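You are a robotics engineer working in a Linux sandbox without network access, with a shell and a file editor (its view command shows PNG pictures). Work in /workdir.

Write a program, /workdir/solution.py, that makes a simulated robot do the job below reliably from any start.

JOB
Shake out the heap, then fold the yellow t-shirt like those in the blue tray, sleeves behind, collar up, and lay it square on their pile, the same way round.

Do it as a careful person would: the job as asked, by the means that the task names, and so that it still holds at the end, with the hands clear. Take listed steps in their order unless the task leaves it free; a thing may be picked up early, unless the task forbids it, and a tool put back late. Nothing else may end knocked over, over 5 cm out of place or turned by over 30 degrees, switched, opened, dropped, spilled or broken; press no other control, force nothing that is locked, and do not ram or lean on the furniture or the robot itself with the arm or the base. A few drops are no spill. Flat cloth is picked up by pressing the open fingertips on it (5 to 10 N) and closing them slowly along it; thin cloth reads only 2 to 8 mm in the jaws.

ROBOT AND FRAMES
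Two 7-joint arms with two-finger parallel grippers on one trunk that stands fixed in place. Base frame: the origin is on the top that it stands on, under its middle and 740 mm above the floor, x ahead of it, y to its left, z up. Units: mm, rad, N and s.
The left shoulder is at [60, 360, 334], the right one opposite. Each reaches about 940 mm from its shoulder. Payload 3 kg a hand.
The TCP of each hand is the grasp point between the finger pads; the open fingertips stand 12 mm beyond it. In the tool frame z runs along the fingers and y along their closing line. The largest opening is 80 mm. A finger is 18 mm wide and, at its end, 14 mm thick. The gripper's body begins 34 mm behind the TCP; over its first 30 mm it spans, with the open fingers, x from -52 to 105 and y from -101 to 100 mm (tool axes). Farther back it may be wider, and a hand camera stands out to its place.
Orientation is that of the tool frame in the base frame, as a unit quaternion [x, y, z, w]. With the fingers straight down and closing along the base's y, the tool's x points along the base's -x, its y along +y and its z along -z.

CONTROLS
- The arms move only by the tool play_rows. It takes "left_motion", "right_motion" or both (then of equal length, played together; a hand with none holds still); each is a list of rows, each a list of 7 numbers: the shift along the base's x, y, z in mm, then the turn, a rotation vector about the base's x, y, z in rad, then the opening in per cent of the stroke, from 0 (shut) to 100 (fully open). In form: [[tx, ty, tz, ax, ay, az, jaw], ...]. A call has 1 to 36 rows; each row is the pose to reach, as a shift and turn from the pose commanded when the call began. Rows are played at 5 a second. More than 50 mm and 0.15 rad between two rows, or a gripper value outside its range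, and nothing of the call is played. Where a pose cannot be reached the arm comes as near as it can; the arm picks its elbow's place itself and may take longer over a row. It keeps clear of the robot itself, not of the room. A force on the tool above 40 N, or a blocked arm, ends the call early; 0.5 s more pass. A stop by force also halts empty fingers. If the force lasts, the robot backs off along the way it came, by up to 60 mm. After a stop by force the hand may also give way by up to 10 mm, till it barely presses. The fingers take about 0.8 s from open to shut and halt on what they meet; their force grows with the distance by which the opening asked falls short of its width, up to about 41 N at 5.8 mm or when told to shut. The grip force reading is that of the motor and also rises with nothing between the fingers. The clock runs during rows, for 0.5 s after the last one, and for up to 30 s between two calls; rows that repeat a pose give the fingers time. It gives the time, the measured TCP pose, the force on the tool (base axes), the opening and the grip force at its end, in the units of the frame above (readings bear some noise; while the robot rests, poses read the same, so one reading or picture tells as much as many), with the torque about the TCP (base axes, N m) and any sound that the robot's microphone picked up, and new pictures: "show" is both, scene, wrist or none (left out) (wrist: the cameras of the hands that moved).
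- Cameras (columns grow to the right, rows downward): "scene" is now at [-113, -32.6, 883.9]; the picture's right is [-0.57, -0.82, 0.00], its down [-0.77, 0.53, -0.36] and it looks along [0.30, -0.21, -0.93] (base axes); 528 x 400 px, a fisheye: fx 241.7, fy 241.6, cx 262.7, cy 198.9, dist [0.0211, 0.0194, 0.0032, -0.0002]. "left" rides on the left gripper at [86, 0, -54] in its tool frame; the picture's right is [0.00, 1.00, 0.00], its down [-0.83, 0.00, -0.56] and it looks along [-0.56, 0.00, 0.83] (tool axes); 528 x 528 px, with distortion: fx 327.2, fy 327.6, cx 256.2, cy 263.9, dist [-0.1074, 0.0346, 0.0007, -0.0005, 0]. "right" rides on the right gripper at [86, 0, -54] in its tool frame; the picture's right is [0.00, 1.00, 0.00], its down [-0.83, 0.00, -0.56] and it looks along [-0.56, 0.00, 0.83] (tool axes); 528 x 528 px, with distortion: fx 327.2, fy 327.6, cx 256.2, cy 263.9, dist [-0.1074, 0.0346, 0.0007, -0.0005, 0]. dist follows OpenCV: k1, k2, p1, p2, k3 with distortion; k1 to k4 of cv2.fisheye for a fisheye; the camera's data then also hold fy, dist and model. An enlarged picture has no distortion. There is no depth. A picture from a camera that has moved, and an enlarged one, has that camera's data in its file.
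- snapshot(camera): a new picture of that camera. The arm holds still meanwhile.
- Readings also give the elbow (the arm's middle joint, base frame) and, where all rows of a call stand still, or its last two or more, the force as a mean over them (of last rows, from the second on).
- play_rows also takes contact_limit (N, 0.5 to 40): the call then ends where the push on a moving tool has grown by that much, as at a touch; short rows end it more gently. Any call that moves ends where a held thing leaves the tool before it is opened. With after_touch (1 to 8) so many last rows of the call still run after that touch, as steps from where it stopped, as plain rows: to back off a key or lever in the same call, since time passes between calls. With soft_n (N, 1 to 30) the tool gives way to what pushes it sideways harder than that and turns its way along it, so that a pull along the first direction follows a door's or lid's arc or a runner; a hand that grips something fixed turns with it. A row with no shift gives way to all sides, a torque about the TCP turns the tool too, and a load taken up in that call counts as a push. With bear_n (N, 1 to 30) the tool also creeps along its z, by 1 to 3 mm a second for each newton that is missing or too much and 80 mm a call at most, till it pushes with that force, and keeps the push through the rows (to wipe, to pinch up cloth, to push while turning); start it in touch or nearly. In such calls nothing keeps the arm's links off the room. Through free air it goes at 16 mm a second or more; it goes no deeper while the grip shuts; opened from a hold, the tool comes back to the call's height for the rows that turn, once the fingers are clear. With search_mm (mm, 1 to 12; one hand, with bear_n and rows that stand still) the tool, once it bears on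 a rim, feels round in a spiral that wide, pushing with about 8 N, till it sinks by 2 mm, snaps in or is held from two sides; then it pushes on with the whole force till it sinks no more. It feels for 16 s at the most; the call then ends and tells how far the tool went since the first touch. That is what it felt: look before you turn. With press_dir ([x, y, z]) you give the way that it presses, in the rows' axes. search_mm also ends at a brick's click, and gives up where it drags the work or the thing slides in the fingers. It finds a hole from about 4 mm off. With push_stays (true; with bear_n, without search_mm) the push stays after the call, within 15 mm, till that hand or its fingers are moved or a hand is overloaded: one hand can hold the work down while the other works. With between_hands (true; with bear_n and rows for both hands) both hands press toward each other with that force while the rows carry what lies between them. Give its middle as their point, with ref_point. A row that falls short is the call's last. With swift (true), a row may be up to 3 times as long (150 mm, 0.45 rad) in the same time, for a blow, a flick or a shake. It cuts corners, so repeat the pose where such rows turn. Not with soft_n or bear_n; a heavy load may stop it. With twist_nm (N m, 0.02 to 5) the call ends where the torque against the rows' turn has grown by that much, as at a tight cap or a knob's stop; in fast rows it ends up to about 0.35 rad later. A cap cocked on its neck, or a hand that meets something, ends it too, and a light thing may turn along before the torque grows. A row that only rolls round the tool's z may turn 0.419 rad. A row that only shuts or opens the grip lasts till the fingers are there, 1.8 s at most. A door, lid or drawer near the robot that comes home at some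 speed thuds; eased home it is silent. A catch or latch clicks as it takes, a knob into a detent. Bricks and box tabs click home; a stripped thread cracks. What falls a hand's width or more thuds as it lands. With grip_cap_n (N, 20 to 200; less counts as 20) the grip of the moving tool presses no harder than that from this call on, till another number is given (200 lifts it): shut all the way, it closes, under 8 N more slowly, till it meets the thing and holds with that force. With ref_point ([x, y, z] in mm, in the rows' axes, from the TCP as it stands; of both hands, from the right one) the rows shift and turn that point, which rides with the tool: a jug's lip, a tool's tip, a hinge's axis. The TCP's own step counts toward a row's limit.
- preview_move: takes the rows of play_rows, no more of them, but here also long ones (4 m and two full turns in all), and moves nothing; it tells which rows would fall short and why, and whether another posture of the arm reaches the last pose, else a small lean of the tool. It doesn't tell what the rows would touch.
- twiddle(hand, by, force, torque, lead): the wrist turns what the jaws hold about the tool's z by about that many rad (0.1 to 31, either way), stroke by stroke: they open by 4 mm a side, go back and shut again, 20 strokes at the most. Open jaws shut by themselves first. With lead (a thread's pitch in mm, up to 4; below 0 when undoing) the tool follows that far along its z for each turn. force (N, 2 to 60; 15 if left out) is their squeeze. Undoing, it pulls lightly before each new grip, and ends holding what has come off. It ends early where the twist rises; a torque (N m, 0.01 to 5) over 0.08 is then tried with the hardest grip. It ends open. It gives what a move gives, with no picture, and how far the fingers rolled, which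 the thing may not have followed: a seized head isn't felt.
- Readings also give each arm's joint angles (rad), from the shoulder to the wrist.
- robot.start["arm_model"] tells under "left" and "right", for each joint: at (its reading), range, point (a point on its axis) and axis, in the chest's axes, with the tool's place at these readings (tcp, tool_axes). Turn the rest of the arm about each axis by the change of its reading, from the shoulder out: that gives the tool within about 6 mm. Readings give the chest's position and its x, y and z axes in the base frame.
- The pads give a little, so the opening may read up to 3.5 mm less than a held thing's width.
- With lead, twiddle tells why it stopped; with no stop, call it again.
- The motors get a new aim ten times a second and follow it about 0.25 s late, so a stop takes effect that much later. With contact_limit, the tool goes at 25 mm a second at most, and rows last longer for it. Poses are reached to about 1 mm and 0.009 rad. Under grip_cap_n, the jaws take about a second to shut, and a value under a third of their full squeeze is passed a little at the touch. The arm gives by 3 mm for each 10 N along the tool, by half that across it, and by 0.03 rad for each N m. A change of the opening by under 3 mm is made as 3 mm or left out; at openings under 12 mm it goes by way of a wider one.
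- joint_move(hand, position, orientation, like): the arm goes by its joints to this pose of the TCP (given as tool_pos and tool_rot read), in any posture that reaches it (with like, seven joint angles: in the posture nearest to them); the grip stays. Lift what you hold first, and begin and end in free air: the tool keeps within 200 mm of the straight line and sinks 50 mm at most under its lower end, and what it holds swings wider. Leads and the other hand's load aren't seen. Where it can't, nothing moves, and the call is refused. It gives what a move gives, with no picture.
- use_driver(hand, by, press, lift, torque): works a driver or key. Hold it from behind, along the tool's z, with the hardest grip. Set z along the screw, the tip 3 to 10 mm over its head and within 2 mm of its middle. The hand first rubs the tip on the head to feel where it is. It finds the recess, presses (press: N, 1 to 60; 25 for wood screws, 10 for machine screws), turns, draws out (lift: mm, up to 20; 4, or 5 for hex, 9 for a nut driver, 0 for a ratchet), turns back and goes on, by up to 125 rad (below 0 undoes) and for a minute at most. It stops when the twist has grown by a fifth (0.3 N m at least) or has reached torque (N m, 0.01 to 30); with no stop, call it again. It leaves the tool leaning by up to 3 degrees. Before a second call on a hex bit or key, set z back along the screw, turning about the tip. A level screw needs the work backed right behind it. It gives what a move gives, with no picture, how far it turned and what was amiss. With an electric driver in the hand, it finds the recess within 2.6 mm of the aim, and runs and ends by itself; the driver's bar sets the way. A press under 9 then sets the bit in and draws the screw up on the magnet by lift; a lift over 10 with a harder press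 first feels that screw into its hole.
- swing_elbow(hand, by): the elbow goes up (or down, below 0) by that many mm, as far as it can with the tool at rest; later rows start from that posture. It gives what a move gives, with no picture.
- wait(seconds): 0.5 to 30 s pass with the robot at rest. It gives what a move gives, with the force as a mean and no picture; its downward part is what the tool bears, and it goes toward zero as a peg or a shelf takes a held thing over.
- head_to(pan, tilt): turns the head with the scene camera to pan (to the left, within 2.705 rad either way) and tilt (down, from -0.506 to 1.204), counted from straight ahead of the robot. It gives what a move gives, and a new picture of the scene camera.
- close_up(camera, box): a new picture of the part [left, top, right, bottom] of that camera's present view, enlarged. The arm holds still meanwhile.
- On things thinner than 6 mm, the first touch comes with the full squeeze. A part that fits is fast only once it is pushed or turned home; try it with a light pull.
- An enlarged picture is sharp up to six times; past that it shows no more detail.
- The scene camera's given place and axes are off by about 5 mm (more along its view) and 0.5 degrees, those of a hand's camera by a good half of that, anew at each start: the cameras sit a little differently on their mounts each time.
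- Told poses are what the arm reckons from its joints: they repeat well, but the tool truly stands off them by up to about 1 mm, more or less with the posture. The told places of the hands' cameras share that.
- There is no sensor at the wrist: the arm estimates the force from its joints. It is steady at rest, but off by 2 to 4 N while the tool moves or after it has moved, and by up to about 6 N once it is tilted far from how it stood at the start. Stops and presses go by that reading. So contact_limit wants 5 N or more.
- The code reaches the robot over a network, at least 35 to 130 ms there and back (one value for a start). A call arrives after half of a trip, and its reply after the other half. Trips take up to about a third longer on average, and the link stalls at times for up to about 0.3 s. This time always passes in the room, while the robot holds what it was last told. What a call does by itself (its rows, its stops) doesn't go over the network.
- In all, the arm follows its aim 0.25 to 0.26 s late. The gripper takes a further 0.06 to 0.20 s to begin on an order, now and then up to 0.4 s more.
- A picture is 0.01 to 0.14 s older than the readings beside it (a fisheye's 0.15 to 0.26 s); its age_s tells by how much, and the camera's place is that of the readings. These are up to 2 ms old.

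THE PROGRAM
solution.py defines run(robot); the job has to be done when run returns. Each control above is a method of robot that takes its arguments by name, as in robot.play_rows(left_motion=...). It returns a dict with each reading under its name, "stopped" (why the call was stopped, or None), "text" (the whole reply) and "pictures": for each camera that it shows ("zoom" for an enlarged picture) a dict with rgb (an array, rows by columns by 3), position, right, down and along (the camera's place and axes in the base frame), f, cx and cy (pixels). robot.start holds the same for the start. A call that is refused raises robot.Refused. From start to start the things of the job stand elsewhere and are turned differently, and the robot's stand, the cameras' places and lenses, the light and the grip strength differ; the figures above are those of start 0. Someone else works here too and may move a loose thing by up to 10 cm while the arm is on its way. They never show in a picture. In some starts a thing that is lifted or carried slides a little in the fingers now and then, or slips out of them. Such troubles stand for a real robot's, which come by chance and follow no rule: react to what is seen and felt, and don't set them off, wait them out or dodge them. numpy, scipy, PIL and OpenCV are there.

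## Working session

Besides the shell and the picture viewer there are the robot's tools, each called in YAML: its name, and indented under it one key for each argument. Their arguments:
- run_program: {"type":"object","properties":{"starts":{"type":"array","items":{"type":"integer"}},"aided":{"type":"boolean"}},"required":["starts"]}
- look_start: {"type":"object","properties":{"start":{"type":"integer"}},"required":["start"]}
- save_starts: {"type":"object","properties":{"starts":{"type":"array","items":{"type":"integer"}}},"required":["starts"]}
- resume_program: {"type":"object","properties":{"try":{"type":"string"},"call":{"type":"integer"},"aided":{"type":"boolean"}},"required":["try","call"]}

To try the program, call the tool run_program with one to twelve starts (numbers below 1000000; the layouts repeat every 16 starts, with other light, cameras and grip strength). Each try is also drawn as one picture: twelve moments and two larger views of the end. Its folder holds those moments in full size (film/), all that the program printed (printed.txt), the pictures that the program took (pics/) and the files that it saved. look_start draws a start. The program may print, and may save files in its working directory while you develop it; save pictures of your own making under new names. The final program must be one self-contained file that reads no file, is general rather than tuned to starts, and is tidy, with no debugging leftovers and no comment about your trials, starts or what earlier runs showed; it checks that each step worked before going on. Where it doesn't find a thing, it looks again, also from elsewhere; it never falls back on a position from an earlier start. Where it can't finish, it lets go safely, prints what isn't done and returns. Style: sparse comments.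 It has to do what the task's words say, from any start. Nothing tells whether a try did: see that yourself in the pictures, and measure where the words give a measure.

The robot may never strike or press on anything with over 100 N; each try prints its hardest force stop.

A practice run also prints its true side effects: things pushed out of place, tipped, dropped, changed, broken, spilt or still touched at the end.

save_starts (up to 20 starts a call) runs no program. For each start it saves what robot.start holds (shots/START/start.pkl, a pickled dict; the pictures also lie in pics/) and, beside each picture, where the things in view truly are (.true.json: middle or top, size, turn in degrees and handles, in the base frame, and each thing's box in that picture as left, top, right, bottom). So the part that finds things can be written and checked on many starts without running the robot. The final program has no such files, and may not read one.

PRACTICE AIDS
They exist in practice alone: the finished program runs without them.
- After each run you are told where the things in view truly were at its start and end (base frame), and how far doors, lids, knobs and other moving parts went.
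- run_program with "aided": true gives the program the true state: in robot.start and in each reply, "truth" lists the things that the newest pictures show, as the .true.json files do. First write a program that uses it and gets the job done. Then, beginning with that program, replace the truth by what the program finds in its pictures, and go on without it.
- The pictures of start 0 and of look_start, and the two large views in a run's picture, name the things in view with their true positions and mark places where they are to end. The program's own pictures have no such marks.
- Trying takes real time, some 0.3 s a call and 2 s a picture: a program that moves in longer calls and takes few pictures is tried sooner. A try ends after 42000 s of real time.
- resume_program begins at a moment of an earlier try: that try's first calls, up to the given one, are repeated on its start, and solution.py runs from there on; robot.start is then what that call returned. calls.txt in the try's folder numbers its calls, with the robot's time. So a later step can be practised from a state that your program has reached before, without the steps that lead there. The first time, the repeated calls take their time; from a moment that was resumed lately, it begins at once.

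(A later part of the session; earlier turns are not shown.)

```bash
cd /workdir; cat src/a_see.py
```

```text
"""Shake out the yellow t-shirt, fold it and lay it on the pile in the blue tray."""
import re
from contextlib import suppress
from functools import partial
from itertools import permutations, product

import cv2
import numpy as np
from scipy.ndimage import binary_fill_holes, gaussian_filter1d, maximum_filter1d
from scipy.spatial import cKDTree
from scipy.spatial.transform import Rotation

HANDS = ("left", "right")
OTHER = {"left": "right", "right": "left"}
SIDE = {"left": 1.0, "right": -1.0}
SHOULDER = {"left": np.array([60.0, 360.0]), "right": np.array([60.0, -360.0])}
POST = np.array([30.0, 0.0])
UP = np.array([0.0, 0.0, 1.0])

# Half of the flat shirt's outline: across from the middle, and along from the collar's top.
HALF_SHIRT = np.array([(0, -6), (40, -5), (52, 0), (62, -10), (136, -41), (197, -69), (250, -105),
                       (202, -188), (161, -180), (161, -426), (0, -426)], float)
SHIRT_LENGTH = 426.0
RIM = 12.0
SEAM = 90.0  # the top is trusted only up to this far short of the tray's middle


class Setback(Exception):
    """A step did not work; the job is taken up again from what is seen."""


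def vec(*parts):
    return np.hstack(parts).astype(float)


def unit(v):
    return v / (np.linalg.norm(v, axis=-1, keepdims=True) + 1e-9)


def heading(v):
    return np.degrees(np.arctan2(v[..., 1], v[..., 0]))


def direction(degrees):
    a = np.radians(degrees)
    return np.stack([np.cos(a), np.sin(a)], -1)


def left_of(v):
    return np.stack([-v[..., 1], v[..., 0]], -1)


def wrap(degrees):
    return (degrees + 180) % 360 - 180


def resample(polygon, step):
    """Evenly spaced points of a closed outline, anticlockwise, with their outward normals."""
    if np.sum(left_of(polygon) * np.roll(polygon, -1, 0)) < 0:
        polygon = polygon[::-1]
    closed = np.vstack([polygon, polygon[:1]])
    run = np.r_[0, np.cumsum(np.linalg.norm(np.diff(closed, axis=0), axis=1))]
    at = np.linspace(0, run[-1], max(8, int(run[-1] / step)), endpoint=False)
    points = np.stack([np.interp(at, run, closed[:, k]) for k in (0, 1)], 1)
    smooth = gaussian_filter1d(points, 5 / step, axis=0, mode="wrap")
    return points, -left_of(unit(np.roll(smooth, -1, 0) - np.roll(smooth, 1, 0)))


class Frame:
    """A place on the table with a collar direction; arrays give many frames at once."""

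    def __init__(self, origin, angle):
        self.origin, self.angle = np.asarray(origin, float), angle
        self.along = direction(angle)
        self.across = -left_of(self.along)

    def __getitem__(self, index):
        return Frame(self.origin[index], np.asarray(self.angle)[index])

    def world(self, u, v):
        return self.origin + u * self.across + v * self.along

    def local(self, points):
        offset = points - self.origin
        return np.stack([np.sum(offset * self.across, -1), np.sum(offset * self.along, -1)], -1)

    def gap(self, points, size):
        """How far points lie outside a rectangle of that size round the origin; inside, below zero."""
        beyond = np.abs(self.local(points)) - np.divide(size, 2)
        return np.linalg.norm(np.maximum(beyond, 0), axis=-1) + np.minimum(beyond.max(-1), 0)

    def towards(self, other, share):
        return Frame(self.origin + share * (other.origin - self.origin), self.angle + share * wrap(other.angle - self.angle))

    def carried(self, frame, to):
        """Where a frame ends that rides along as this one moves to another."""
        return Frame(to.world(*self.local(frame.origin)), frame.angle + to.angle - self.angle)


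def project(picture, points):
    """Pixels of base-frame points; those that the camera cannot see come out negative."""
    axes = np.array([picture["right"], picture["down"], picture["along"]], float)
    x, y, z = np.moveaxis((points - np.asarray(picture["position"], float)) @ axes.T, -1, 0)
    k = picture.get("dist")
    if picture.get("model") == "fisheye":
        r = np.hypot(x, y) + 1e-9
        t = np.arctan2(r, z)
        scale = t * (1 + t**2 * (k[0] + t**2 * (k[1] + t**2 * (k[2] + t**2 * k[3])))) / r
        u, v, seen = x * scale, y * scale, t < 1.15
    else:
        u, v = x / np.maximum(z, 1.0), y / np.maximum(z, 1.0)
        r2 = np.minimum(u * u + v * v, 3.0)
        seen = (z > 1) & (r2 < 2.2)
        if k is not None and len(k):
            radial = 1 + r2 * (k[0] + r2 * (k[1] + r2 * k[4]))
            u, v = (u * radial + 2 * k[2] * u * v + k[3] * (r2 + 2 * u * u),
                    v * radial + k[2] * (r2 + 2 * v * v) + 2 * k[3] * u * v)
    pixels = np.stack([u * picture["f"] + picture["cx"], v * picture.get("fy", picture["f"]) + picture["cy"]], -1)
    pixels[~seen] = -1e4
    return pixels


class View:
    """A picture redrawn to scale on a plane, with the colours that matter picked out."""

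    def __init__(self, picture, origin, axes, low, high, res):
        self.picture, self.origin, self.axes = picture, np.asarray(origin, float), np.asarray(axes, float)
        self.low, self.res = np.asarray(low, float), res
        grid = np.stack(np.meshgrid(*(np.arange(a, b, res) for a, b in zip(low, high))), -1)
        pixels = project(picture, self.origin + grid @ self.axes).astype(np.float32)
        rows, columns = picture["rgb"].shape[:2]
        self.seen = np.all((pixels >= 0) & (pixels <= [columns - 1, picture.get("last_row", rows - 1)]), -1)
        smooth = cv2.GaussianBlur(np.asarray(picture["rgb"], np.float32), (0, 0), 0.8)
        self.rgb = cv2.remap(smooth, pixels[..., 0], pixels[..., 1], cv2.INTER_LINEAR) + 4
        r, g, b = np.moveaxis(self.rgb, -1, 0)
        self.yellow = self.seen & (b < 0.585 * g) & (r > 0.93 * g) & (r < 1.6 * g) & (g > 22)
        self.blue = self.seen & (b > 1.35 * r) & (g > 1.3 * r)
        self.red = self.seen & (r > 1.9 * g) & (r > 45)
        self.navy = self.seen & (b > 1.17 * g) & (g < 1.3 * r) & (b > r)

    @classmethod
    def level(cls, picture, centre, half, z=3.0, res=2.0):
        return cls(picture, z * UP, np.eye(3)[:2], np.subtract(centre, half), np.add(centre, half), res)

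    @classmethod
    def upright(cls, picture, foot, sideways, half, bottom, top, res=2.0):
        return cls(picture, vec(foot[:2], 0), [vec(sideways, 0), UP], (-half, bottom), (half, top), res)

    def points(self, mask):
        return self.low + self.res * np.argwhere(mask)[:, ::-1]

    def grid(self):
        return self.points(np.ones_like(self.seen)).reshape(*self.seen.shape, 2)

    def blobs(self, mask, least, bridge=6.0):
        """Connected parts of a mask with at least that area, holes filled, largest first."""
        size = 2 * int(round(bridge / self.res / 2)) + 1
        mask = cv2.morphologyEx(mask.astype(np.uint8), cv2.MORPH_OPEN, np.ones((2, 2), np.uint8))
        mask = cv2.morphologyEx(mask, cv2.MORPH_CLOSE, cv2.getStructuringElement(cv2.MORPH_ELLIPSE, (size, size)))
        _, labels, stats, _ = cv2.connectedComponentsWithStats(mask)
        areas = stats[1:, cv2.CC_STAT_AREA] * self.res**2
        return [Blob(self, binary_fill_holes(labels == k + 1)) for k in np.argsort(-areas) if areas[k] >= least]

    def cloths(self, least=5000, within=True):
        near = cv2.dilate(self.yellow.astype(np.uint8), np.ones((int(50 / self.res),) * 2, np.uint8)) > 0
        return self.blobs((self.yellow | (self.red | self.navy) & near) & within, least)


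class Blob:
    def __init__(self, view, mask):
        self.view, self.mask = view, mask
        self.points = view.points(mask)
        self.centre = self.points.mean(0)
        self.area = len(self.points) * view.res**2
        contour = max(cv2.findContours(mask.astype(np.uint8), cv2.RETR_EXTERNAL, cv2.CHAIN_APPROX_NONE)[0], key=len)
        self.outline, self.normals = resample(view.low + view.res * contour[:, 0].astype(float), 3.0)
        rim = cv2.dilate(mask.astype(np.uint8), np.ones((5, 5), np.uint8)) > 0
        self.whole = view.seen[rim].all() and not (rim[[0, -1]].any() or rim[:, [0, -1]].any())
        self.motif = view.points(mask & (view.red | view.navy))
        self.shows_motif = len(self.motif) * view.res**2 > 150

    def holds(self, points):
        column, row = np.moveaxis(np.round((points - self.view.low) / self.view.res).astype(int), -1, 0)
        rows, columns = self.mask.shape
        return self.mask[row.clip(0, rows - 1), column.clip(0, columns - 1)]

    def hull(self):
        """The dark body of the motif, told from the cloth round it under any light."""
        _, g, b = np.moveaxis(self.view.rgb, -1, 0)
        parts = self.view.blobs((self.depth() > 6) & (b > 0.97 * g) & (g < 0.8 * np.median(g[self.mask])) & ~self.view.red, 300)
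        return parts[0] if parts else None

    def porthole(self):
        """The middle of the pale spot in the motif, or of all the motif where there is none."""
        _, g, b = np.moveaxis(self.view.rgb, -1, 0)
        hull, size = self.hull(), int(16 / self.view.res)
        near = hull is not None and cv2.dilate(hull.mask.astype(np.uint8), np.ones((size, size), np.uint8)) > 0
        pale = self.view.blobs(near & (self.depth() > 15) & (b > 0.72 * g) & (g > np.median(g[self.mask])), 40)
        return pale[0].centre if pale else self.motif.mean(0)

    def motif_heading(self):
        """Which way the motif points: along its length, to the end with the pale spot."""
        hull = self.hull()
        points = hull.points if hull else self.motif
        axis = np.linalg.eigh(np.cov(points.T))[1][:, 1]
        return heading(axis * np.sign(axis @ (self.porthole() - self.motif.mean(0)) + 1e-9))

    def depth(self):
        return cv2.distanceTransform(self.mask.astype(np.uint8), cv2.DIST_L2, 5) * self.view.res

    def lifted(self, points, z):
        """Where points of the view lie if they are truly at that height."""
        eye = np.asarray(self.view.picture["position"], float)
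        return eye[:2] + (points - eye[:2]) * (eye[2] - z) / (eye[2] - self.view.origin[2])

    def spot_near(self, point, inset):
        """The spot nearest to a point that lies that far inside."""
        depth = self.depth()
        spots = self.view.points(depth >= min(inset, depth.max()))
        return spots[np.argmin(np.linalg.norm(spots - point, axis=1))]

    def edge_from(self, spot, outward):
        line = spot + np.arange(0.0, 300)[:, None] * outward
        return line[np.argmin(self.holds(line))]

    def box(self, collar=None):
        return rectangle(self.outline, collar)


def rectangle(points, collar=None):
    """Frame and size (across, along) of the tightest rectangle, headed most nearly that way."""
    centre, size, angle = cv2.minAreaRect(points.astype(np.float32))
    if collar is None:
        collar = angle if size[0] > size[1] else angle + 90
    turns = int(round(wrap(collar - angle) / 90))
    return Frame(centre, angle + 90 * turns), np.array(size if turns % 2 else size[::-1])


def straight_edges(blob):
    """Pairs of corners with a fairly straight border between them, as (unlikeness to the hem, corner, corner)."""
    outline, n = blob.outline, len(blob.outline)
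    bend = wrap(heading(np.roll(outline, -10, 0) - outline) - heading(outline - np.roll(outline, 10, 0)))
    corners = np.flatnonzero((bend > 42) & (bend == maximum_filter1d(bend, 15, mode="wrap")))
    edges = []
    for a, b in permutations(corners, 2):
        chord = outline[b] - outline[a]
        length, inward = np.linalg.norm(chord), left_of(unit(chord))
        off = (outline[a] - outline[np.arange(a, b + n * (b < a)) % n]) @ inward
        if 200 < length < 390 and off.max() < 45 and off.min() > -75:
            sides = [unit(outline[(k + 40 * way) % n] - outline[(k + 5 * way) % n]) @ inward for k, way in ((a, -1), (b, 1))]
            skew = np.degrees(np.arccos(np.clip(sides, -1, 1)))
            cost = ((length - 308) / 30)**2 + (off.max() / 14)**2 + (off.min() / 30)**2
            cost += np.sum(np.minimum((skew / 22)**2, 2) + np.maximum(70 - bend[[a, b]], 0) / 12)
            edges.append((cost, outline[a], outline[b]))
    return sorted(edges, key=lambda edge: edge[0])


SHIRT, SHIRT_NORMALS = resample(np.vstack([HALF_SHIRT, HALF_SHIRT[-2:0:-1] * [-1, 1]]), 9.0)
# How much it matters for the folding that the cloth reaches each point of the outline.
SHIRT_WEIGHTS = np.select([np.abs(SHIRT[:, 0]) < 100, np.abs(SHIRT[:, 0]) > 166, SHIRT[:, 1] > -200, SHIRT[:, 1] < -385],
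                          [np.where(SHIRT[:, 1] > -200, 1.0, 0.7), 0.0, 0.45, 0.4], 0.8)
YOKE = (np.abs(SHIRT[:, 0]) < 165) & (SHIRT[:, 1] > -80)


class ShirtFit:
    """The flat shirt's outline, slid from the best of some guessed frames onto the borders of a blob."""

    def __init__(self, blob, guesses, weights=0.25 + SHIRT_WEIGHTS, sigmas=(24, 18, 14, 12, 10, 9, 8, 8)):
        self.blob = blob
        outline, tree = blob.outline, cKDTree(blob.outline)
        origin, angle = np.array([g.origin for g in guesses]), np.array([g.angle for g in guesses])
        for sigma in sigmas:
            frames = Frame(origin[:, None], angle[:, None])
            points = frames.world(SHIRT[:, :1], SHIRT[:, 1:])
            facing = frames.world(SHIRT_NORMALS[:, :1], SHIRT_NORMALS[:, 1:]) - frames.origin
            distance, nearest = tree.query(points)
            normal = blob.normals[nearest]
            close = np.exp(-0.5 * (distance / sigma)**2) * (np.sum(facing * normal, -1) > 0.6)
            lever = np.sum(left_of(points - frames.origin) * normal, -1) / 200
            rows = np.concatenate([normal, lever[..., None]], -1)
            miss = np.sum((outline[nearest] - points) * normal, -1)
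            system = np.einsum("sp,spi,spj->sij", close * weights, rows, rows) + 0.3 * np.eye(3)
            step = np.linalg.solve(system, np.einsum("sp,spi->si", close * weights * miss, rows)[..., None])[..., 0]
            origin, angle = origin + step[:, :2], angle + np.degrees(step[:, 2] / 200)
        best = np.argmax(close @ weights)
        self.frame = Frame(origin[best], angle[best])
        self.outline = self.frame.local(outline)
        self.match, self.yoke_match = close[best] @ weights / weights.sum(), close[best, YOKE].mean()
        self.shortfalls = distance[best] * ~blob.holds(points[best]) * SHIRT_WEIGHTS
        self.sleeves = min(np.max(side * self.outline[:, 0]) for side in (1, -1))

    @classmethod
    def whole(cls, blob, edges):
        box, _ = blob.box()
        middles = [Frame(box.origin, box.angle + turn) for turn in range(0, 360, 90)]
        hems = [Frame((a + b) / 2, heading(b - a) + 90) for _, a, b in edges[:3]]
        return cls(blob, [Frame(f.world(0, SHIRT_LENGTH * (0.5 if f in middles else 1)), f.angle) for f in middles + hems])

    @classmethod
    def yoke(cls, blob):
        """The fit of collar and shoulders alone, tried all round the blob."""
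        angles = heading(np.roll(blob.outline, -35, 0) - np.roll(blob.outline, 35, 0)) - 90
        guesses = [Frame(point + 6 * direction(angle), angle) for point, angle in zip(blob.outline[::5], angles[::5])]
        return cls(blob, guesses, np.where(YOKE, 1.0, 0.3) * (SHIRT[:, 1] > -230), (16, 12, 10, 8, 7, 6, 5, 5))

    def edge_near(self, u, v):
        return self.blob.outline[np.argmin(np.linalg.norm(self.outline - [u, v], axis=1))]


class Table:
    """The free part of the top: inside its edges, clear of the tray and of the robot's own feet."""

    def __init__(self, view, pile):
        self.pile, self.edges, self.annex = pile, [], None
        towards = pile.across * np.sign(pile.across @ (pile.origin - POST))
        grid = view.grid()
        logs = np.log(cv2.GaussianBlur(view.rgb, (0, 0), 0.8))
        tone = np.dstack([logs[..., 0] - logs[..., 1], logs[..., 2] - logs[..., 1], 0.35 * logs[..., 1]])
        things = cv2.dilate((view.yellow | view.blue | ~view.seen).astype(np.uint8), np.ones((9, 9), np.uint8)) > 0
        sample = ~things & (np.abs(grid[..., 0] - 290) < 140) & (np.abs(grid[..., 1]) < 170)
        wood = ~things & (np.linalg.norm(tone[..., :2] - np.median(tone[sample][:, :2], 0), axis=-1) < 0.1)
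        wood &= (grid[..., 0] > 140) & ((grid - pile.origin) @ towards < -SEAM)
        layers = np.dstack([tone, wood]).astype(np.float32)
        for contrast in (0.05, 0.035, 0.025):
            for angle in () if self.edges else (pile.angle, pile.angle + 180):
                self.find_edge(view, layers, angle, contrast)
        if self.edges:
            towards = left_of(self.edges[0][0]) * np.sign(left_of(self.edges[0][0]) @ towards)
        self.seam = Frame(pile.origin - SEAM * towards, heading(towards))

    def find_edge(self, view, layers, angle, contrast):
        """Add the nearest long, sharp, straight border of the wood that faces about that way."""
        offsets, run = np.arange(330.0, 850, 4), np.arange(-800.0, 800, 8)
        angles = angle + np.arange(-7, 7.1, 1)
        counts, shares = [], []
        for outward in direction(angles):
            where = (offsets[:, None, None] * outward + run[:, None] * left_of(outward) - view.low) / view.res
            band = cv2.remap(layers, *np.moveaxis(where.astype(np.float32), -1, 0), cv2.INTER_LINEAR)
            inner, outer = np.roll(band, 2, 0), np.roll(band, -2, 0)
            wood = np.roll(band[..., 3], 4, 0) > 0.9
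            sharp = wood & (np.linalg.norm((inner - outer)[..., :3], axis=-1) > contrast)
            counts.append(sharp.sum(1))
            shares.append(sharp.sum(1) / (wood.sum(1) + 8))
        score = np.array(counts) * (np.array(shares) > 0.55)
        score[:, :4] = score[:, -2:] = 0
        found = np.flatnonzero(score.max(0) >= 22)
        if len(found):
            near = score[:, found[0]:found[0] + 10]
            turn, offset = np.unravel_index(np.argmax(near), near.shape)
            self.edges.append((direction(angles[turn]), offsets[found[0] + offset]))

    def inside(self, points):
        across, beyond = np.moveaxis(self.seam.local(points), -1, 0)
        inside = np.maximum(-beyond, np.minimum(self.annex[0] - np.abs(across), self.annex[1] - beyond)) if self.annex else -beyond
        return np.min([inside] + [offset - points @ outward for outward, offset in self.edges], 0)

    @staticmethod
    def from_robot(points):
        gaps = [np.linalg.norm(points - foot, axis=-1) - 105 for foot in SHOULDER.values()]
        return np.min(gaps + [np.linalg.norm(points - POST, axis=-1) - 65, points[..., 0] - 40], 0)

    def room(self, points):
        """How far points lie inside the free part."""
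        return np.min([self.inside(points), self.from_robot(points), self.from_pile(points) - 20], 0)

    def roomiest(self, hand):
        spots = np.mgrid[280:560:20, -240:241:20].reshape(2, -1).T.astype(float)
        near = np.abs(np.linalg.norm(spots - SHOULDER[hand], axis=1) - 500)
        return spots[np.argmax(np.minimum(self.room(spots), 220) - 0.3 * near - 0.2 * np.abs(spots[:, 1]))]

    def from_pile(self, points):
        return self.pile.gap(points, (200, 240))

    def crowding(self, points):
        """Grows as a hand at these points comes near to the pile."""
        return 0.6 * np.maximum(115 - self.from_pile(points), 0)**2


def find_piles(view):
    """Yellow cloth with a blue rim round it, the best rimmed first."""
    near_blue = cv2.dilate(view.blue.astype(np.uint8), np.ones((int(44 / view.res),) * 2, np.uint8))
    rim = Blob(view, near_blue > 0) if near_blue.any() else None
    piles = []
    parts = view.blobs(view.blue, 600, bridge=44)
    for part in parts[:3]:
        points = np.vstack([other.points for other in parts if np.linalg.norm(other.centre - part.centre) < 320])
        centre, size, angle = cv2.minAreaRect(points.astype(np.float32))
        inside = np.all(np.abs(Frame(centre, angle + 90).local(view.grid())) < np.array(size) / 2 + 30, -1)
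        piles += [(rim.holds(cloth.outline).mean(), cloth) for cloth in view.cloths(12000, inside)[:1]]
    return [cloth for rimmed, cloth in sorted(piles, key=lambda p: -p[0] * p[1].area) if rimmed > 0.25]


def find_tray(pile, collar):
    """Frame and size of the tray under a pile."""
    view = View.level(pile.view.picture, pile.centre, (240, 240), RIM, 1.0)
    parts = view.blobs(view.blue, 300)
    if not parts:
        raise Setback("the tray's rim was not made out")
    return rectangle(np.vstack([part.outline for part in parts]), collar)


def collar_frame(blob):
    """Frame and size of a folded shirt that lies face up: its motif is at the end away from the collar."""
    frame, size = blob.box()
    if blob.shows_motif and frame.local(blob.motif)[:, 1].mean() > 0:
        frame = Frame(frame.origin, frame.angle + 180)
    return frame, size
```

```bash
cd /workdir; cat src/d_dev.py src/e_var.py; cat dev/l.sh; cat dev/mock.py; cat dev/ed.py
```

```text
# ---- development harness ----
import os, time, traceback, pickle
_LOG = open("log.txt", "w"); _T0 = time.time(); _S = {"n": 0, "truth": None, "clock": 0, "calls": 0, "setbacks": 0}
class _Quit(Exception): pass
def note(*a): print("[%d %.0fs]" % (_S["calls"], _S["clock"]), *a, file=_LOG, flush=True)
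def _brief(t): return " ".join("%s=%s" % (k[:4], str(np.array(t[k]).astype(int).tolist()).replace(" ", "")) for k in ("centre", "corners", "own_corners", "neck", "top_z") if k in t)
def _save(tag, im):
    _S["n"] += 1; cv2.imwrite("d%02d_%s.png" % (_S["n"], tag), im)
def draw(tag, blob, fit=None, marks=(), upright=False):
    if blob is None: return
    v = blob.view
    if not upright:
        c = (blob.outline.min(0) + blob.outline.max(0)) / 2; h = max(np.ptp(blob.outline, axis=0).max() / 2 + 30, 170)
        v = View.level(v.picture, c, (h, h), v.origin[2], h / 200)
    o = np.clip(v.rgb, 0, 255).astype(np.uint8)[:, :, ::-1].copy(); o[~v.seen] //= 2
    px = lambda q: tuple(((q - v.low) / v.res).astype(int).tolist())
    for q in blob.outline[::3]: cv2.circle(o, px(q), 0, (255, 255, 255), -1)
    if fit is not None:
        for q, m in zip(fit.frame.world(SHIRT[:, :1], SHIRT[:, 1:]), 1.0 * (fit.shortfalls < 13)): cv2.circle(o, px(q), 1, (0, int(255 * m), int(255 * (1 - m))), -1)
    for q in marks: cv2.circle(o, px(q), 3, (255, 0, 255), -1)
    _save(tag, np.ascontiguousarray(o[::-1] if upright else np.rot90(o)[:, ::-1]))
    t = _S["truth"] or {}
    note("draw", _S["n"], tag, _brief(t))
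def peek(job, tag, camera=None, point=None, half=300):
    a = job.arms
    if camera: _save(tag, a.picture(camera)["rgb"][:, :, ::-1]); return
    if point is None:
        hs = [h for h in HANDS if a.aim[h][6] == 0] or HANDS
        point = np.mean([a.place(h) for h in hs], 0); point[2] = max(point[2] - 120, 0)
    _save(tag, a.enlarged(job.scene, point, half)["rgb"][:, :, ::-1])
    t = _S["truth"] or {}
    note("peek", _S["n"], tag, _brief(t), _S.get("pile"))
def profile(blob, frame):
    q = frame.local(blob.outline)
    note("profile", [(int(b[:, 0].min()), int(b[:, 0].max())) for b in (q[np.abs(q[:, 1] - v) < 12] for v in (-40, -100, -170, -240, -310, -390)) if len(b)], "v", int(q[:, 1].min()), int(q[:, 1].max()))
def keep(tag, picture):
    p = dict(picture); p["rgb"] = cv2.imencode(".jpg", np.asarray(p["rgb"]), [1, 93])[1]
    pickle.dump(p, open("k%03d_%s.pkl" % (_S["calls"], tag), "wb"))
def _top():
    p = [q for q in _S.get("pile") or [] if q[2] > 28]
    return Frame(p[0][:2], p[0][3] + 90) if p else None
def truth_pile(frame):
    t = _top(); return t and ("err", t.local(frame.origin).round(), round(wrap(frame.angle - t.angle), 1))
def truth_final():
    t, s = _top(), _S["truth"]
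    return t and s and ("TRUE centre %s corners %s neck %s top %s piles %s" % (t.local(np.array(s["centre"][:2])).round(), t.local(np.array(s["corners"])[:, :2]).astype(int).tolist(), t.local(np.array(s["neck"][:2])).round(), s["top_z"], _S["pile"]))
def rejected_hook(job):
    _S["rejects"] = _S.get("rejects", 0) + 1
    if _S["rejects"] > LIMITS["rejects"]: raise _Quit()
def final_hook(job):
    _S["finals"] = _S.get("finals", 0) + 1
    if _S["finals"] > LIMITS.get("finals", 9): raise _Quit()
def setback_hook(job):
    _S["setbacks"] += 1
    if job.scene is not None: peek(job, "setback", half=400)
    if _S["setbacks"] > LIMITS["setbacks"]: raise _Quit()
def _elbow(h, r):
    e = (np.array(r[h + "_elbow"][:2]) - SHOULDER[h]) * [1, SIDE[h]]
    return "(%d,%d)" % ((e[1] - e[0]) / 2**.5, e[1])
class _Proxy:
    def __init__(s, robot): s.r = robot; s.start = robot.start; s.Refused = robot.Refused; s.see(robot.start)
    def see(s, r):
        for t in r.get("truth") or []:
            if t["name"] == "yellow t-shirt": _S["truth"] = t
        _S["pile"] = [(*map(int, t["centre"]), int(t["yaw"])) for t in r.get("truth") or [] if "yaw" in t and t["name"] != "yellow t-shirt"] or _S.get("pile")
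        _S["clock"] = r.get("clock", _S["clock"])
    def __getattr__(s, name):
        def f(**k):
            if _S["clock"] > LIMITS["clock"] or time.time() - _T0 > LIMITS["real"]: raise _Quit()
            try: r = getattr(s.r, name)(**k)
            except s.Refused as e: note("REFUSED", name, e); raise
            _S["calls"] += 1; s.see(r)
            extra = [l for l in r.get("text", "").split("\n") if l and not l.startswith(("left_", "right_", "clock", "chest", "head pan", "left joints", "right joints", "pictures", "truth", "stops so far", "taken", "stopped in")) and "times; it has" not in l]
            extra = [l for l in extra if not l.startswith(("played", "every row")) and "hardest press" not in l]
            if extra or r.get("stopped"): note("  TEXT", name, r.get("stopped"), " | ".join(extra)[:400])
            if name in ("play_rows", "joint_move", "swing_elbow"):
                note("  mv %.0f" % (time.time() - _T0), *["%s %s F%s g%.1f q%s e%s" % (h[0], np.round(r[h + "_tool_pos"]).astype(int).tolist(), np.round(r[h + "_ft_force"]).astype(int).tolist(), r[h + "_finger_gap"], np.round(r[h + "_joint angles"], 1).tolist(), _elbow(h, r)) for h in HANDS if h + "_motion" in k or k.get("hand") == h])
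            return r
        return f
_run = run
def run(robot):
    try: start = int(os.getcwd().split("start")[-1].split("_")[0])
    except ValueError: start = -1
    number = int(os.path.basename(os.getcwd())[:3]) if os.path.basename(os.getcwd())[:3].isdigit() else 0
    v = VARIANTS.get("run%d" % number, VARIANTS.get(start, {})); P.update(v); note("start", start, v, time.strftime("%H:%M:%S"))
    try: globals().get("dev_main", _run)(_Proxy(robot)); note("END")
    except _Quit: note("QUIT"); print("quit")
    except Exception: note(traceback.format_exc()); print("EXC")
LIMITS = dict(setbacks=4, rejects=2, clock=480, real=9500, finals=0)
VARIANTS = {}
def _resume(robot, stage):
    init = Job.__init__
    def patched(s, r): init(s, r); s.stage = stage
    Job.__init__ = patched; LIMITS["clock"] = robot.start["clock"] + 170; LIMITS["rejects"] = 0
    _run(robot)
#!/bin/sh
for d in "$@"; do echo "== $d"; grep -v ' mv \| draw \| peek \| start \| pick 0\| top \| edges\| tip \|snag [lr][a-z]* 0.0\| rim 2\| place \| tray \[' /workdir/runs/$d/log.txt | sed 's/^\[\([0-9]*\) [0-9]*s\]/\1:/; s/ \[([0-9]*, -*[0-9]*, 35,.*//; s/ \[([0-9]*, -*[0-9]*, 14,.*//; s/(.err.*//;s/shirt area/A/; s/SETBACK/SB/; s/the force on the tool passed.*/FORCE/; s/TEXT play_rows None \([lr]\)[a-z]* hand out of reach, approached as far as the arm can: row [0-9]* /\1 /; s/TEXT preview_move None \([lr]\)[a-z]* hand would fall short: [^(]*/PV \1 /' | cut -c1-${W:-170} | tail -${N:-60} | tr '\n' '|' | tr -s ' '; echo; done
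import sys,os,pickle,json,glob,numpy as np,cv2,importlib.util,time
sys.path.insert(0,'/workdir/dev')
from kin import Arm
from scipy.spatial.transform import Rotation as Rot
st=int(sys.argv[1]); L=st%16; face=int(sys.argv[2]) if len(sys.argv)>2 else 1
d=f'/tmp/mock/m_start{st}'; os.system(f'rm -rf {d}'); os.makedirs(d); os.chdir(d)
sp=importlib.util.spec_from_file_location('S','/workdir/solution.py'); S=importlib.util.module_from_spec(sp); sp.loader.exec_module(S)
LAY={0:(550,160,47,271,30,500),1:(479,-511,-43,397,-196,550),2:(747,453,47,454,375,480),3:(410,-444,-44,345,-93,534),4:(406,-439,-46,334,-119,542),5:(815,385,47,490,325,490),6:(820,360,47,515,283,490),7:(489,753,91,322,470,710),8:(420,-425,-41,330,-91,534),9:(815,415,47,519,374,490),10:(509,543,93,364,270,710),11:(392,-452,-44,345,-105,534),12:(354,-483,-43,362,-110,534),13:(525,535,89,348,249,726),14:(421,648,93,377,376,720),15:(531,117,42,189,78,475)}[L]
F=S.Frame(LAY[:2],LAY[2]+90)
def rect(F,w,l,z): return np.array([S.vec(F.world(u*w/2,v*l/2),z) for u,v in((1,1),(1,-1),(-1,-1),(-1,1))])
TPL=np.vstack([S.HALF_SHIRT,S.HALF_SHIRT[-2:0:-1]*[-1,1]]); ROC=np.array([(0,-102),(15,-130),(30,-202),(-30,-202),(-15,-130)],float)
Y,N=(200,160,50),(60,65,100)
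def lift(P,z=3): return np.c_[P,np.full(len(P),z)]
def fold(polys,p,n):
    out=[]
    for P in polys:
        Q=S.resample(P,4)[0]; s=(Q-p)@n
        if (s<0).sum()>2: out.append(Q-np.maximum(s,0)[:,None]*n*1.0 if 0 else Q[s<=0])
        if (s>0).sum()>2: out.append((Q-2*s[:,None]*n)[s>0])
    return out
class R:
    class Refused(Exception): pass
    def __init__(s):
        s.s0=pickle.load(open(f'/workdir/shots/{L}/start.pkl','rb')); s.arm={h:Arm(h) for h in S.HANDS}
        s.p={h:np.array(s.s0[h+'_tool_pos']) for h in S.HANDS}; s.R={h:Rot.from_quat(s.s0[h+'_tool_rot']) for h in S.HANDS}; s.j=dict(left=100,right=100)
        for h in S.HANDS: s.arm[h].q=np.array(s.s0[h+'_joint angles'])
        s.t=0; s.pan=0; s.state='heap'; s.polys=[]; s.motif=None; s.held={}; s.L=385; s.start=s.read(); s.worst={}
    def read(s,**k):
        r=dict(stopped=None,text='',clock=s.t,pictures={},**k)
        for h in S.HANDS: r.update({h+'_elbow':s.arm[h].fk(s.arm[h].q)[2][3].tolist(),h+'_tool_pos':s.p[h].tolist(),h+'_tool_rot':s.R[h].as_quat().tolist(),h+'_finger_gap':max(s.j[h]*.8,3.),h+'_ft_force':[0,0,0],h+'_joint angles':s.arm[h].q.tolist()})
        return r
    def joint_move(s,hand,like,position,orientation,**k): s.p[hand]=np.array(position); s.R[hand]=Rot.from_quat(orientation); s.arm[hand].q=np.array(like); s.arm[hand].move(s.p[hand],s.R[hand].as_matrix(),False); s.arm[hand].move(s.p[hand],s.R[hand].as_matrix(),False); s.t+=2; return s.read()
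    def preview_move(s,**k): r=s.read(); r['text']='every row is in reach'; return r
    def play_rows(s,swift=False,bear_n=0,press_dir=0,contact_limit=0,**k):
        M={h:np.array(k[h+'_motion']) for h in S.HANDS if h+'_motion' in k}; n=len(next(iter(M.values()))); assert 1<=n<=36
        p0,R0=dict(s.p),dict(s.R); lim=3 if swift else 1; prev=dict(s.p)
        for i in range(n):
            for h,m in M.items():
                assert len(m)==n
                p=p0[h]+m[i,:3]; Rr=Rot.from_rotvec(m[i,3:6])*R0[h]
                assert np.linalg.norm(p-s.p[h])<=50*lim and (Rr*s.R[h].inv()).magnitude()<=.15*lim,(h,i,p-s.p[h],(Rr*s.R[h].inv()).magnitude())
                e,mg=s.arm[h].move(p,Rr.as_matrix(),False)
                if e>3 or mg<0.05: s.worst[(S._S['calls']+1,h)]=(p.round().tolist(),round(e),round(mg,2),s.arm[h].q.round(1).tolist())
                s.p[h],s.R[h]=p,Rr; el=(s.arm[h].fk(s.arm[h].q)[2][3][:2]-S.SHOULDER[h])*[1,S.SIDE[h]]; w=(el[1]-el[0])/2**.5
                if w>85: s.worst[(S._S['calls']+1,h,'elbow')]=(p.round().tolist(),round(w))
            closed=[h for h,m in M.items() if m[i,6]==0 and s.j[h]>0]; opened=[h for h,m in M.items() if m[i,6]>0 and s.j[h]==0]
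            for h,m in M.items(): s.j[h]=m[i,6]
            if s.rim and s.j[s.rim[0]]==0:
                global F
                F=s.rim[1].carried(s.rim[2],s.hf(s.rim[0]))
            if closed and len(closed)==1 and s.p[closed[0]][2]<30 and abs(F.gap(s.p[closed[0]][:2],(230,290)))<15 and abs((s.R[closed[0]]*S.FINGERS_DOWN.inv()).as_euler('ZYX',degrees=True)[1]-30)<1: s.rim=(closed[0],s.hf(closed[0]),F); continue
            if opened and s.rim: s.rim=None; continue
            if closed: s.close(closed)
            if opened: s.open(opened)
            elif len(s.held)==2 and s.p['left'][2]>150: s.high=(s.p['left']+s.p['right'])[:2]/2
        s.t+=0.6+0.22*n; return s.read()
    rim=None; on=None
    def hf(s,h): return S.Frame(s.p[h][:2],(s.R[h]*S.FINGERS_DOWN.inv()).as_euler('ZYX',degrees=True)[0])
    def close(s,hs):
        for h in hs: s.held[h]=s.p[h].copy()
        if s.state=='heap': s.state='hang'
        elif s.state=='hang': s.state='diag'; s.last=hs[0]
        elif s.state=='laid': s.state='side'
        elif s.state=='sidelaid': s.state='shoulders'
    def open(s,hs):
        l,r=s.p['left'][:2],s.p['right'][:2]; mid=(l+r)/2
        if s.state=='diag' and len(hs)==1: s.state='hang'; s.L=475
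        elif s.state in('diag','shoulders','side'):
            c=S.left_of(S.unit(l-r)); c=c*np.sign(c@(mid-s.high))
            if s.state=='diag':
                A,B=np.array([-150,-405.]),np.array([235,-115.]); e=S.unit(B-A); nrm=-S.left_of(e); w=S.unit(s.p[s.last][:2]-mid)
                T=lambda P:mid+((P-(A+B)/2)@e)[:,None]*w+((P-(A+B)/2)@nrm)[:,None]*c
                s.polys=[T(P) for P in fold([TPL],A+10*nrm,nrm)]; s.motif=T(ROC); s.state='laid'
            elif s.state=='side':
                w=S.unit(l-r)*face; f=S.Frame(mid-150*c+255*w,S.heading(w)); s.polys=[f.world(np.clip(TPL[:,:1],-190,190),np.minimum(TPL[:,1:],-60))]; s.motif=None; s.state='sidelaid'
            else:
                f=S.Frame(mid-398*c,S.heading(-c)); s.folds=0; s.polys=[f.world(TPL[:,:1],TPL[:,1:])]; s.motif=None; s.state='flat'; s.f=f
        elif s.state=='flat' and len(hs)==2:
            a,b=s.held['left'][:2],l; s.folds+=1; n=S.unit(a-b)
            if s.folds<3: n=s.f.across*np.sign(s.f.across@n); s.polys=fold(s.polys,s.f.origin+90*n,n)
            else: g=S.Frame((l+r)/2+70*s.f.along,s.f.angle+180); s.polys=[rect(g,184,215,0)[:,:2]]; s.motif=g.world(ROC[:,:1],ROC[:,1:]+110); s.g=g; s.state='parcel'
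        elif s.state=='parcel':
            fr=lambda a,b:S.Frame((a+b)[:2]/2,S.heading((a-b)[:2])); g=s.g=fr(s.held['left'],s.held['right']).carried(s.g,fr(l,r))
            s.polys=[rect(g,184,215,0)[:,:2]]; s.motif=g.world(ROC[:,:1],ROC[:,1:]+110)
            if np.linalg.norm(g.origin-F.origin)<60: s.on=(F,g); s.state='stacked'; s.polys=[]; s.motif=None; print('stacked',F.local(g.origin).round(),round(S.wrap(g.angle-F.angle)))
        for h in hs: s.held.pop(h,None)
    def render(s,c,shape):
        im=np.full((*shape,3),(120,110,110),np.uint8); far=S.direction(LAY[2]+90) if LAY[2]<0 else -S.direction(LAY[2]+90)
        T=S.Frame(far*(LAY[5]-400),S.heading(far)); Pf=lambda P:F.world(P[:,:1],P[:,1:]+114)
        items=[(rect(T,2000,800,0),(200,160,120)),(rect(F,230,290,8),(90,165,195)),(rect(F,189,229,10),Y),(rect(F,189,229,46),Y),(lift(Pf(ROC),46),N),(lift(Pf([0,-145]+8*S.direction(np.arange(0,360,40.))),46),(230,230,220))]
        if s.on:
            g=s.on[0].carried(s.on[1],F); Pg=lambda P:g.world(P[:,:1],P[:,1:]+110); items+=[(rect(g,184,215,72),Y),(lift(Pg(ROC),74),N),(lift(Pg([0,-145]+8*S.direction(np.arange(0,360,40.))),74),(230,230,220))]
        if s.state=='heap': items.append((lift(np.array(LAY[3:5])+100*S.direction(np.arange(0,360,20.)),40),Y))
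        elif s.state=='hang':
            p=s.p[next(iter(s.held))]; a=S.vec(S.left_of(S.unit(p[:2]-c['position'][:2])),0); items.append((np.array([p,p+50*a-(s.L-80)*S.UP,p-s.L*S.UP+[15,-12,0],p-50*a-(s.L-80)*S.UP]),Y))
        elif s.state in('shoulders','diag','side'):
            l,r=s.p['left'],s.p['right']; items.append((np.array([l,r,r-360*S.UP,l-360*S.UP]),Y))
            if face<0: items.append(((l+r)/2+np.c_[ROC[:,0]*0,ROC[:,0],-410-ROC[:,1]],N))
        else:
            items+=[(lift(P),Y) for P in s.polys]
            if s.motif is not None: items+=[(lift(s.motif),N),(lift(0.3*s.motif[0]+0.35*(s.motif[1]+s.motif[4])*1.0+0.35*(s.motif[1]+s.motif[4]-2*s.motif[0])+6*S.direction(np.arange(0,360,40.))),(230,230,220))]
        for P,col in items:
            Q=np.vstack([np.linspace(a,b,max(2,int(np.linalg.norm(a-b)/30))) for a,b in zip(P,np.roll(P,-1,0))]); U=S.project(c,Q); U=U[U[:,0]>-9e3]
            if len(U)>2: cv2.fillPoly(im,[np.round(U*8).astype(np.int32)],col,cv2.LINE_AA,3)
        return dict(c,rgb=im)
    def scene(s):
        al=np.r_[S.direction(np.degrees(s.pan))*np.cos(.95),-np.sin(.95)]; r=np.r_[-S.left_of(S.direction(np.degrees(s.pan))),0]
        return dict(s.s0['pictures']['scene'],position=np.array([-100,0,890.]),along=al,right=r,down=np.cross(al,r))
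    def head_to(s,pan,tilt): s.pan=pan; s.t+=1.4; r=s.read(); r['pictures']['scene']=s.render(s.scene(),(400,528)); return r
    def snapshot(s,camera):
        r=s.read(); s.t+=.1
        if camera=='scene': r['pictures']['scene']=s.render(s.scene(),(400,528)); return r
        Q=s.R[camera]; c=dict(s.s0['pictures'][camera],position=s.p[camera]+Q.apply([86,0,-54]),right=Q.apply([0,1,0]),down=Q.apply([-.829,0,-.559]),along=Q.apply([-.559,0,.829]))
        r['pictures'][camera]=s.render(c,(528,528)); return r
    def close_up(s,camera,box):
        c=s.scene(); m=np.array([box[0]+box[2],box[1]+box[3]])/2-[c['cx'],c['cy']]; t=np.linalg.norm(m)/c['f']; m=S.unit(m)
        al=np.cos(t)*c['along']+np.sin(t)*(m[0]*c['right']+m[1]*c['down']); rt=S.unit(np.cross(c['down'],al))
        z=dict(position=c['position'],along=al,right=rt,down=np.cross(al,rt),f=264/np.tan((box[2]-box[0])/2/c['f']),cx=264,cy=264)
        r=s.read(); r['pictures']['zoom']=s.render(z,(528,528)); return r
S.Job.snagged=lambda s,h:False
r=R(); S.LIMITS['real']=1e9; S.LIMITS['clock']=900; S.run(r)
log=open('log.txt').read()
print('==',st,face,'t=%.0f'%r.t,[l.split('] ',1)[-1] for l in log.split('\n') if any(k in l for k in('SETBACK','move ','ASIDE','END','QUIT','REJ','laid','FINAL','JUMP','NONE'))])
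if 'Traceback' in log: print(log[log.index('Traceback'):][-900:])
for k,v in list(r.worst.items())[:4]: print('   IK',k,str(v).replace('np.float64',''))
import os; os.chdir('/workdir')
A, B, C, D = 'src/a_see.py', 'src/b_move.py', 'src/c_job.py', 'src/d_dev.py'
def sub(path, old, new):
    s = open(path).read()
    assert s.count(old) == 1, (path, s.count(old), old[:70])
    open(path, 'w').write(s.replace(old, new))
def between(path, start, end, new):
    s = open(path).read()
    assert s.count(start) == 1, (path, s.count(start), start)
    i = s.index(start); j = s.index(end, i) if end else len(s)
    open(path, 'w').write(s[:i] + new + s[j:])
```

```bash
cd /workdir; grep -n "would meet\|SETBACK\| move \|plans" runs/027_start81/log.txt | cut -c1-420; echo; grep -n -B6 -A1 "SETBACK" runs/027_start81/log.txt | cut -c1-260 | head -24; echo; grep -n -B5 -A1 "SETBACK" runs/027_start82/log.txt | cut -c1-300 | head -30
```

```text
142:[116 175s] plans [(9235, 'park', 440, 110, 88), (9624, 'park', 440, 110, -151), (9780, 'park', 380, 80, 73), (10716, 'park', 410, 110, -121)]
145:[119 179s] move park [440. 110.] 88
151:[124 193s]   TEXT play_rows None right hand out of reach, approached as far as the arm can: row 14 (row 14: the arm would meet the other arm; short by 24.0 mm and 0.07 rad)
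153:[124 193s] SETBACK a pose was out of reach
313:[257 382s] plans [(9249, 'park', 440, 110, 88), (9627, 'park', 440, 110, -151), (9791, 'park', 380, 80, 73), (10720, 'park', 410, 110, -121)]
317:[261 387s] move park [440. 110.] 88
323:[266 401s]   TEXT play_rows None right hand out of reach, approached as far as the arm can: row 14 (row 14: the arm would meet the other arm; short by 21.0 mm and 0.07 rad)
325:[266 401s] SETBACK a pose was out of reach

147-[121 183s]   mv 4991 l [485, 42, 20] F[0, -2, 7] g18.1 q[0.4, 0.6, 0.2, 2.0, 0.1, 0.8, -1.6] e(-242,-114) r [383, -86, 20] F[3, -3, 3] g17.1 q[0.3, 0.4, 0.4, 2.5, 0.9, 0.3, -1.2] e(-191,-88)
148-[122 185s]   mv 5109 l [483, 41, 24] F[-2, 0, -1] g6.3 q[0.4, 0.6, 0.2, 2.0, 0.1, 0.8, -1.6] e(-240,-113) r [383, -85, 26] F[0, 1, 0] g7.7 q[0.3, 0.4, 0.4, 2.5, 0.9, 0.3, -1.2] e(-186,-86)
149-[122 185s] gaps [6.3, 7.7]
150-[123 187s]   mv 5234 l [432, 72, 197] F[-2, -3, -1] g6.0 q[0.3, -0.0, 0.4, 2.5, 0.3, 0.7, -1.7] e(-76,-46) r [336, -54, 199] F[1, 0, -1] g7.4 q[1.0, -0.2, -0.2, 2.8, -0.0, 0.4, -0.2] e(-9,2)
151-[124 193s]   TEXT play_rows None right hand out of reach, approached as far as the arm can: row 14 (row 14: the arm would meet the other arm; short by 24.0 mm and 0.07 rad)
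152-[124 193s]   mv 5493 l [523, 230, 267] F[-5, 0, -4] g5.4 q[1.8, -0.6, -1.5, 2.2, -0.6, 1.2, -2.4] e(14,147) r [356, 232, 266] F[0, -1, 0] g7.2 q[1.0, 0.4, 0.2, 1.8, -0.3, 0.9, 1.3] e(-182,-166)
153:[124 193s] SETBACK a pose was out of reach
154-[125 193s] peek 17 setback cent=[434,233,177] corn=[[338,229,256],[527,193,89],[504,278,79],[330,258,89]] own_=[[369,237,82],[519,223,78],[412,218,124],[466,229,142]] neck=[427,251,71] top_=280 [(483, -500, 14, -45), (474, -510, 6, -44), (479, -511, 35, -4
--
319-[263 392s]   mv 8932 l [472, 47, 20] F[1, -2, 7] g16.1 q[0.2, 0.6, 0.4, 2.1, -0.1, 0.8, -1.5] e(-229,-87) r [389, -90, 20] F[4, -4, 5] g17.1 q[0.4, 0.4, 0.2, 2.5, 1.0, 0.3, -1.3] e(-194,-102)
320-[264 393s]   mv 8976 l [470, 48, 24] F[-2, -2, -1] g6.0 q[0.2, 0.6, 0.4, 2.1, -0.1, 0.8, -1.5] e(-227,-85) r [387, -89, 25] F[0, 0, 0] g8.0 q[0.4, 0.4, 0.2, 2.5, 1.0, 0.3, -1.3] e(-190,-101)
321-[264 393s] gaps [6.0, 8.0]
322-[265 395s]   mv 9049 l [424, 75, 183] F[-2, -4, -2] g5.1 q[0.0, -0.0, 0.6, 2.5, 0.3, 0.6, -1.7] e(-79,-49) r [345, -60, 184] F[1, 1, -3] g7.6 q[1.1, -0.2, -0.3, 2.8, -0.0, 0.4, -0.2] e(-23,-4)
323-[266 401s]   TEXT play_rows None right hand out of reach, approached as far as the arm can: row 14 (row 14: the arm would meet the other arm; short by 21.0 mm and 0.07 rad)
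324-[266 401s]   mv 9255 l [522, 227, 252] F[-3, -1, -4] g5.0 q[1.9, -0.5, -1.5, 2.2, -0.4, 1.1, -2.6] e(-7,107) r [357, 211, 252] F[-1, -1, 0] g7.5 q[1.1, 0.3, 0.0, 1.9, -0.2, 0.9, 1.2] e(-169,-160)
325:[266 401s] SETBACK a pose was out of reach
326-[267 401s] peek 36 setback cent=[434,225,165] corn=[[338,208,254],[560,232,81],[550,251,80],[346,270,90]] own_=[[390,228,45],[530,252,71],[449,203,142],[446,220,168]] neck=[403,235,70] top_=267 [(483, -500, 14, -45), (474, -510, 6, -44), (479, -511, 35, -4

137-[116 180s]   mv 4288 l [539, 392, 15] F[0, 1, 5] g6.0 q[0.2, 0.5, -0.2, 2.4, 0.6, 0.3, -3.4] e(-175,-26) r [281, 333, 16] F[0, 0, 7] g4.5 q[1.3, 1.0, -0.1, 1.3, 0.1, 0.9, 1.0] e(-271,-303)
138-[117 181s]   mv 4340 l [538, 392, 20] F[1, -2, 0] g2.5 q[0.2, 0.5, -0.2, 2.4, 0.5, 0.4, -3.4] e(-173,-26) r [281, 332, 19] F[0, 0, 1] g4.0 q[1.3, 1.0, -0.1, 1.3, 0.1, 0.9, 1.0] e(-270,-302)
139-[117 181s] gaps [2.5, 4.0]
140-[118 183s]   TEXT play_rows None right hand out of reach, approached as far as the arm can: row 5 (row 5: the arm would meet the other arm; short by 53.0 mm and 0.122 rad)
141-[118 183s]   mv 4405 l [550, 305, 264] F[1, -1, 0] g2.5 q[0.5, -0.1, -0.4, 2.3, -0.0, 0.9, -2.6] e(-43,0) r [303, 258, 237] F[0, 0, 1] g4.0 q[1.3, 0.4, -0.1, 1.7, 0.0, 1.0, 0.9] e(-187,-197)
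142:[118 183s] SETBACK a pose was out of reach
143-[119 183s] peek 18 setback cent=[442,197,71] corn=[[509,36,19],[664,176,7],[388,336,206],[241,85,1]] own_=[[282,256,218],[564,311,257],[649,162,1],[264,90,1]] neck=[461,42,2] top_=263 [(747, 453, 35, 47), (737, 457, 14, 44), (746, 448, 6, 46)]
```

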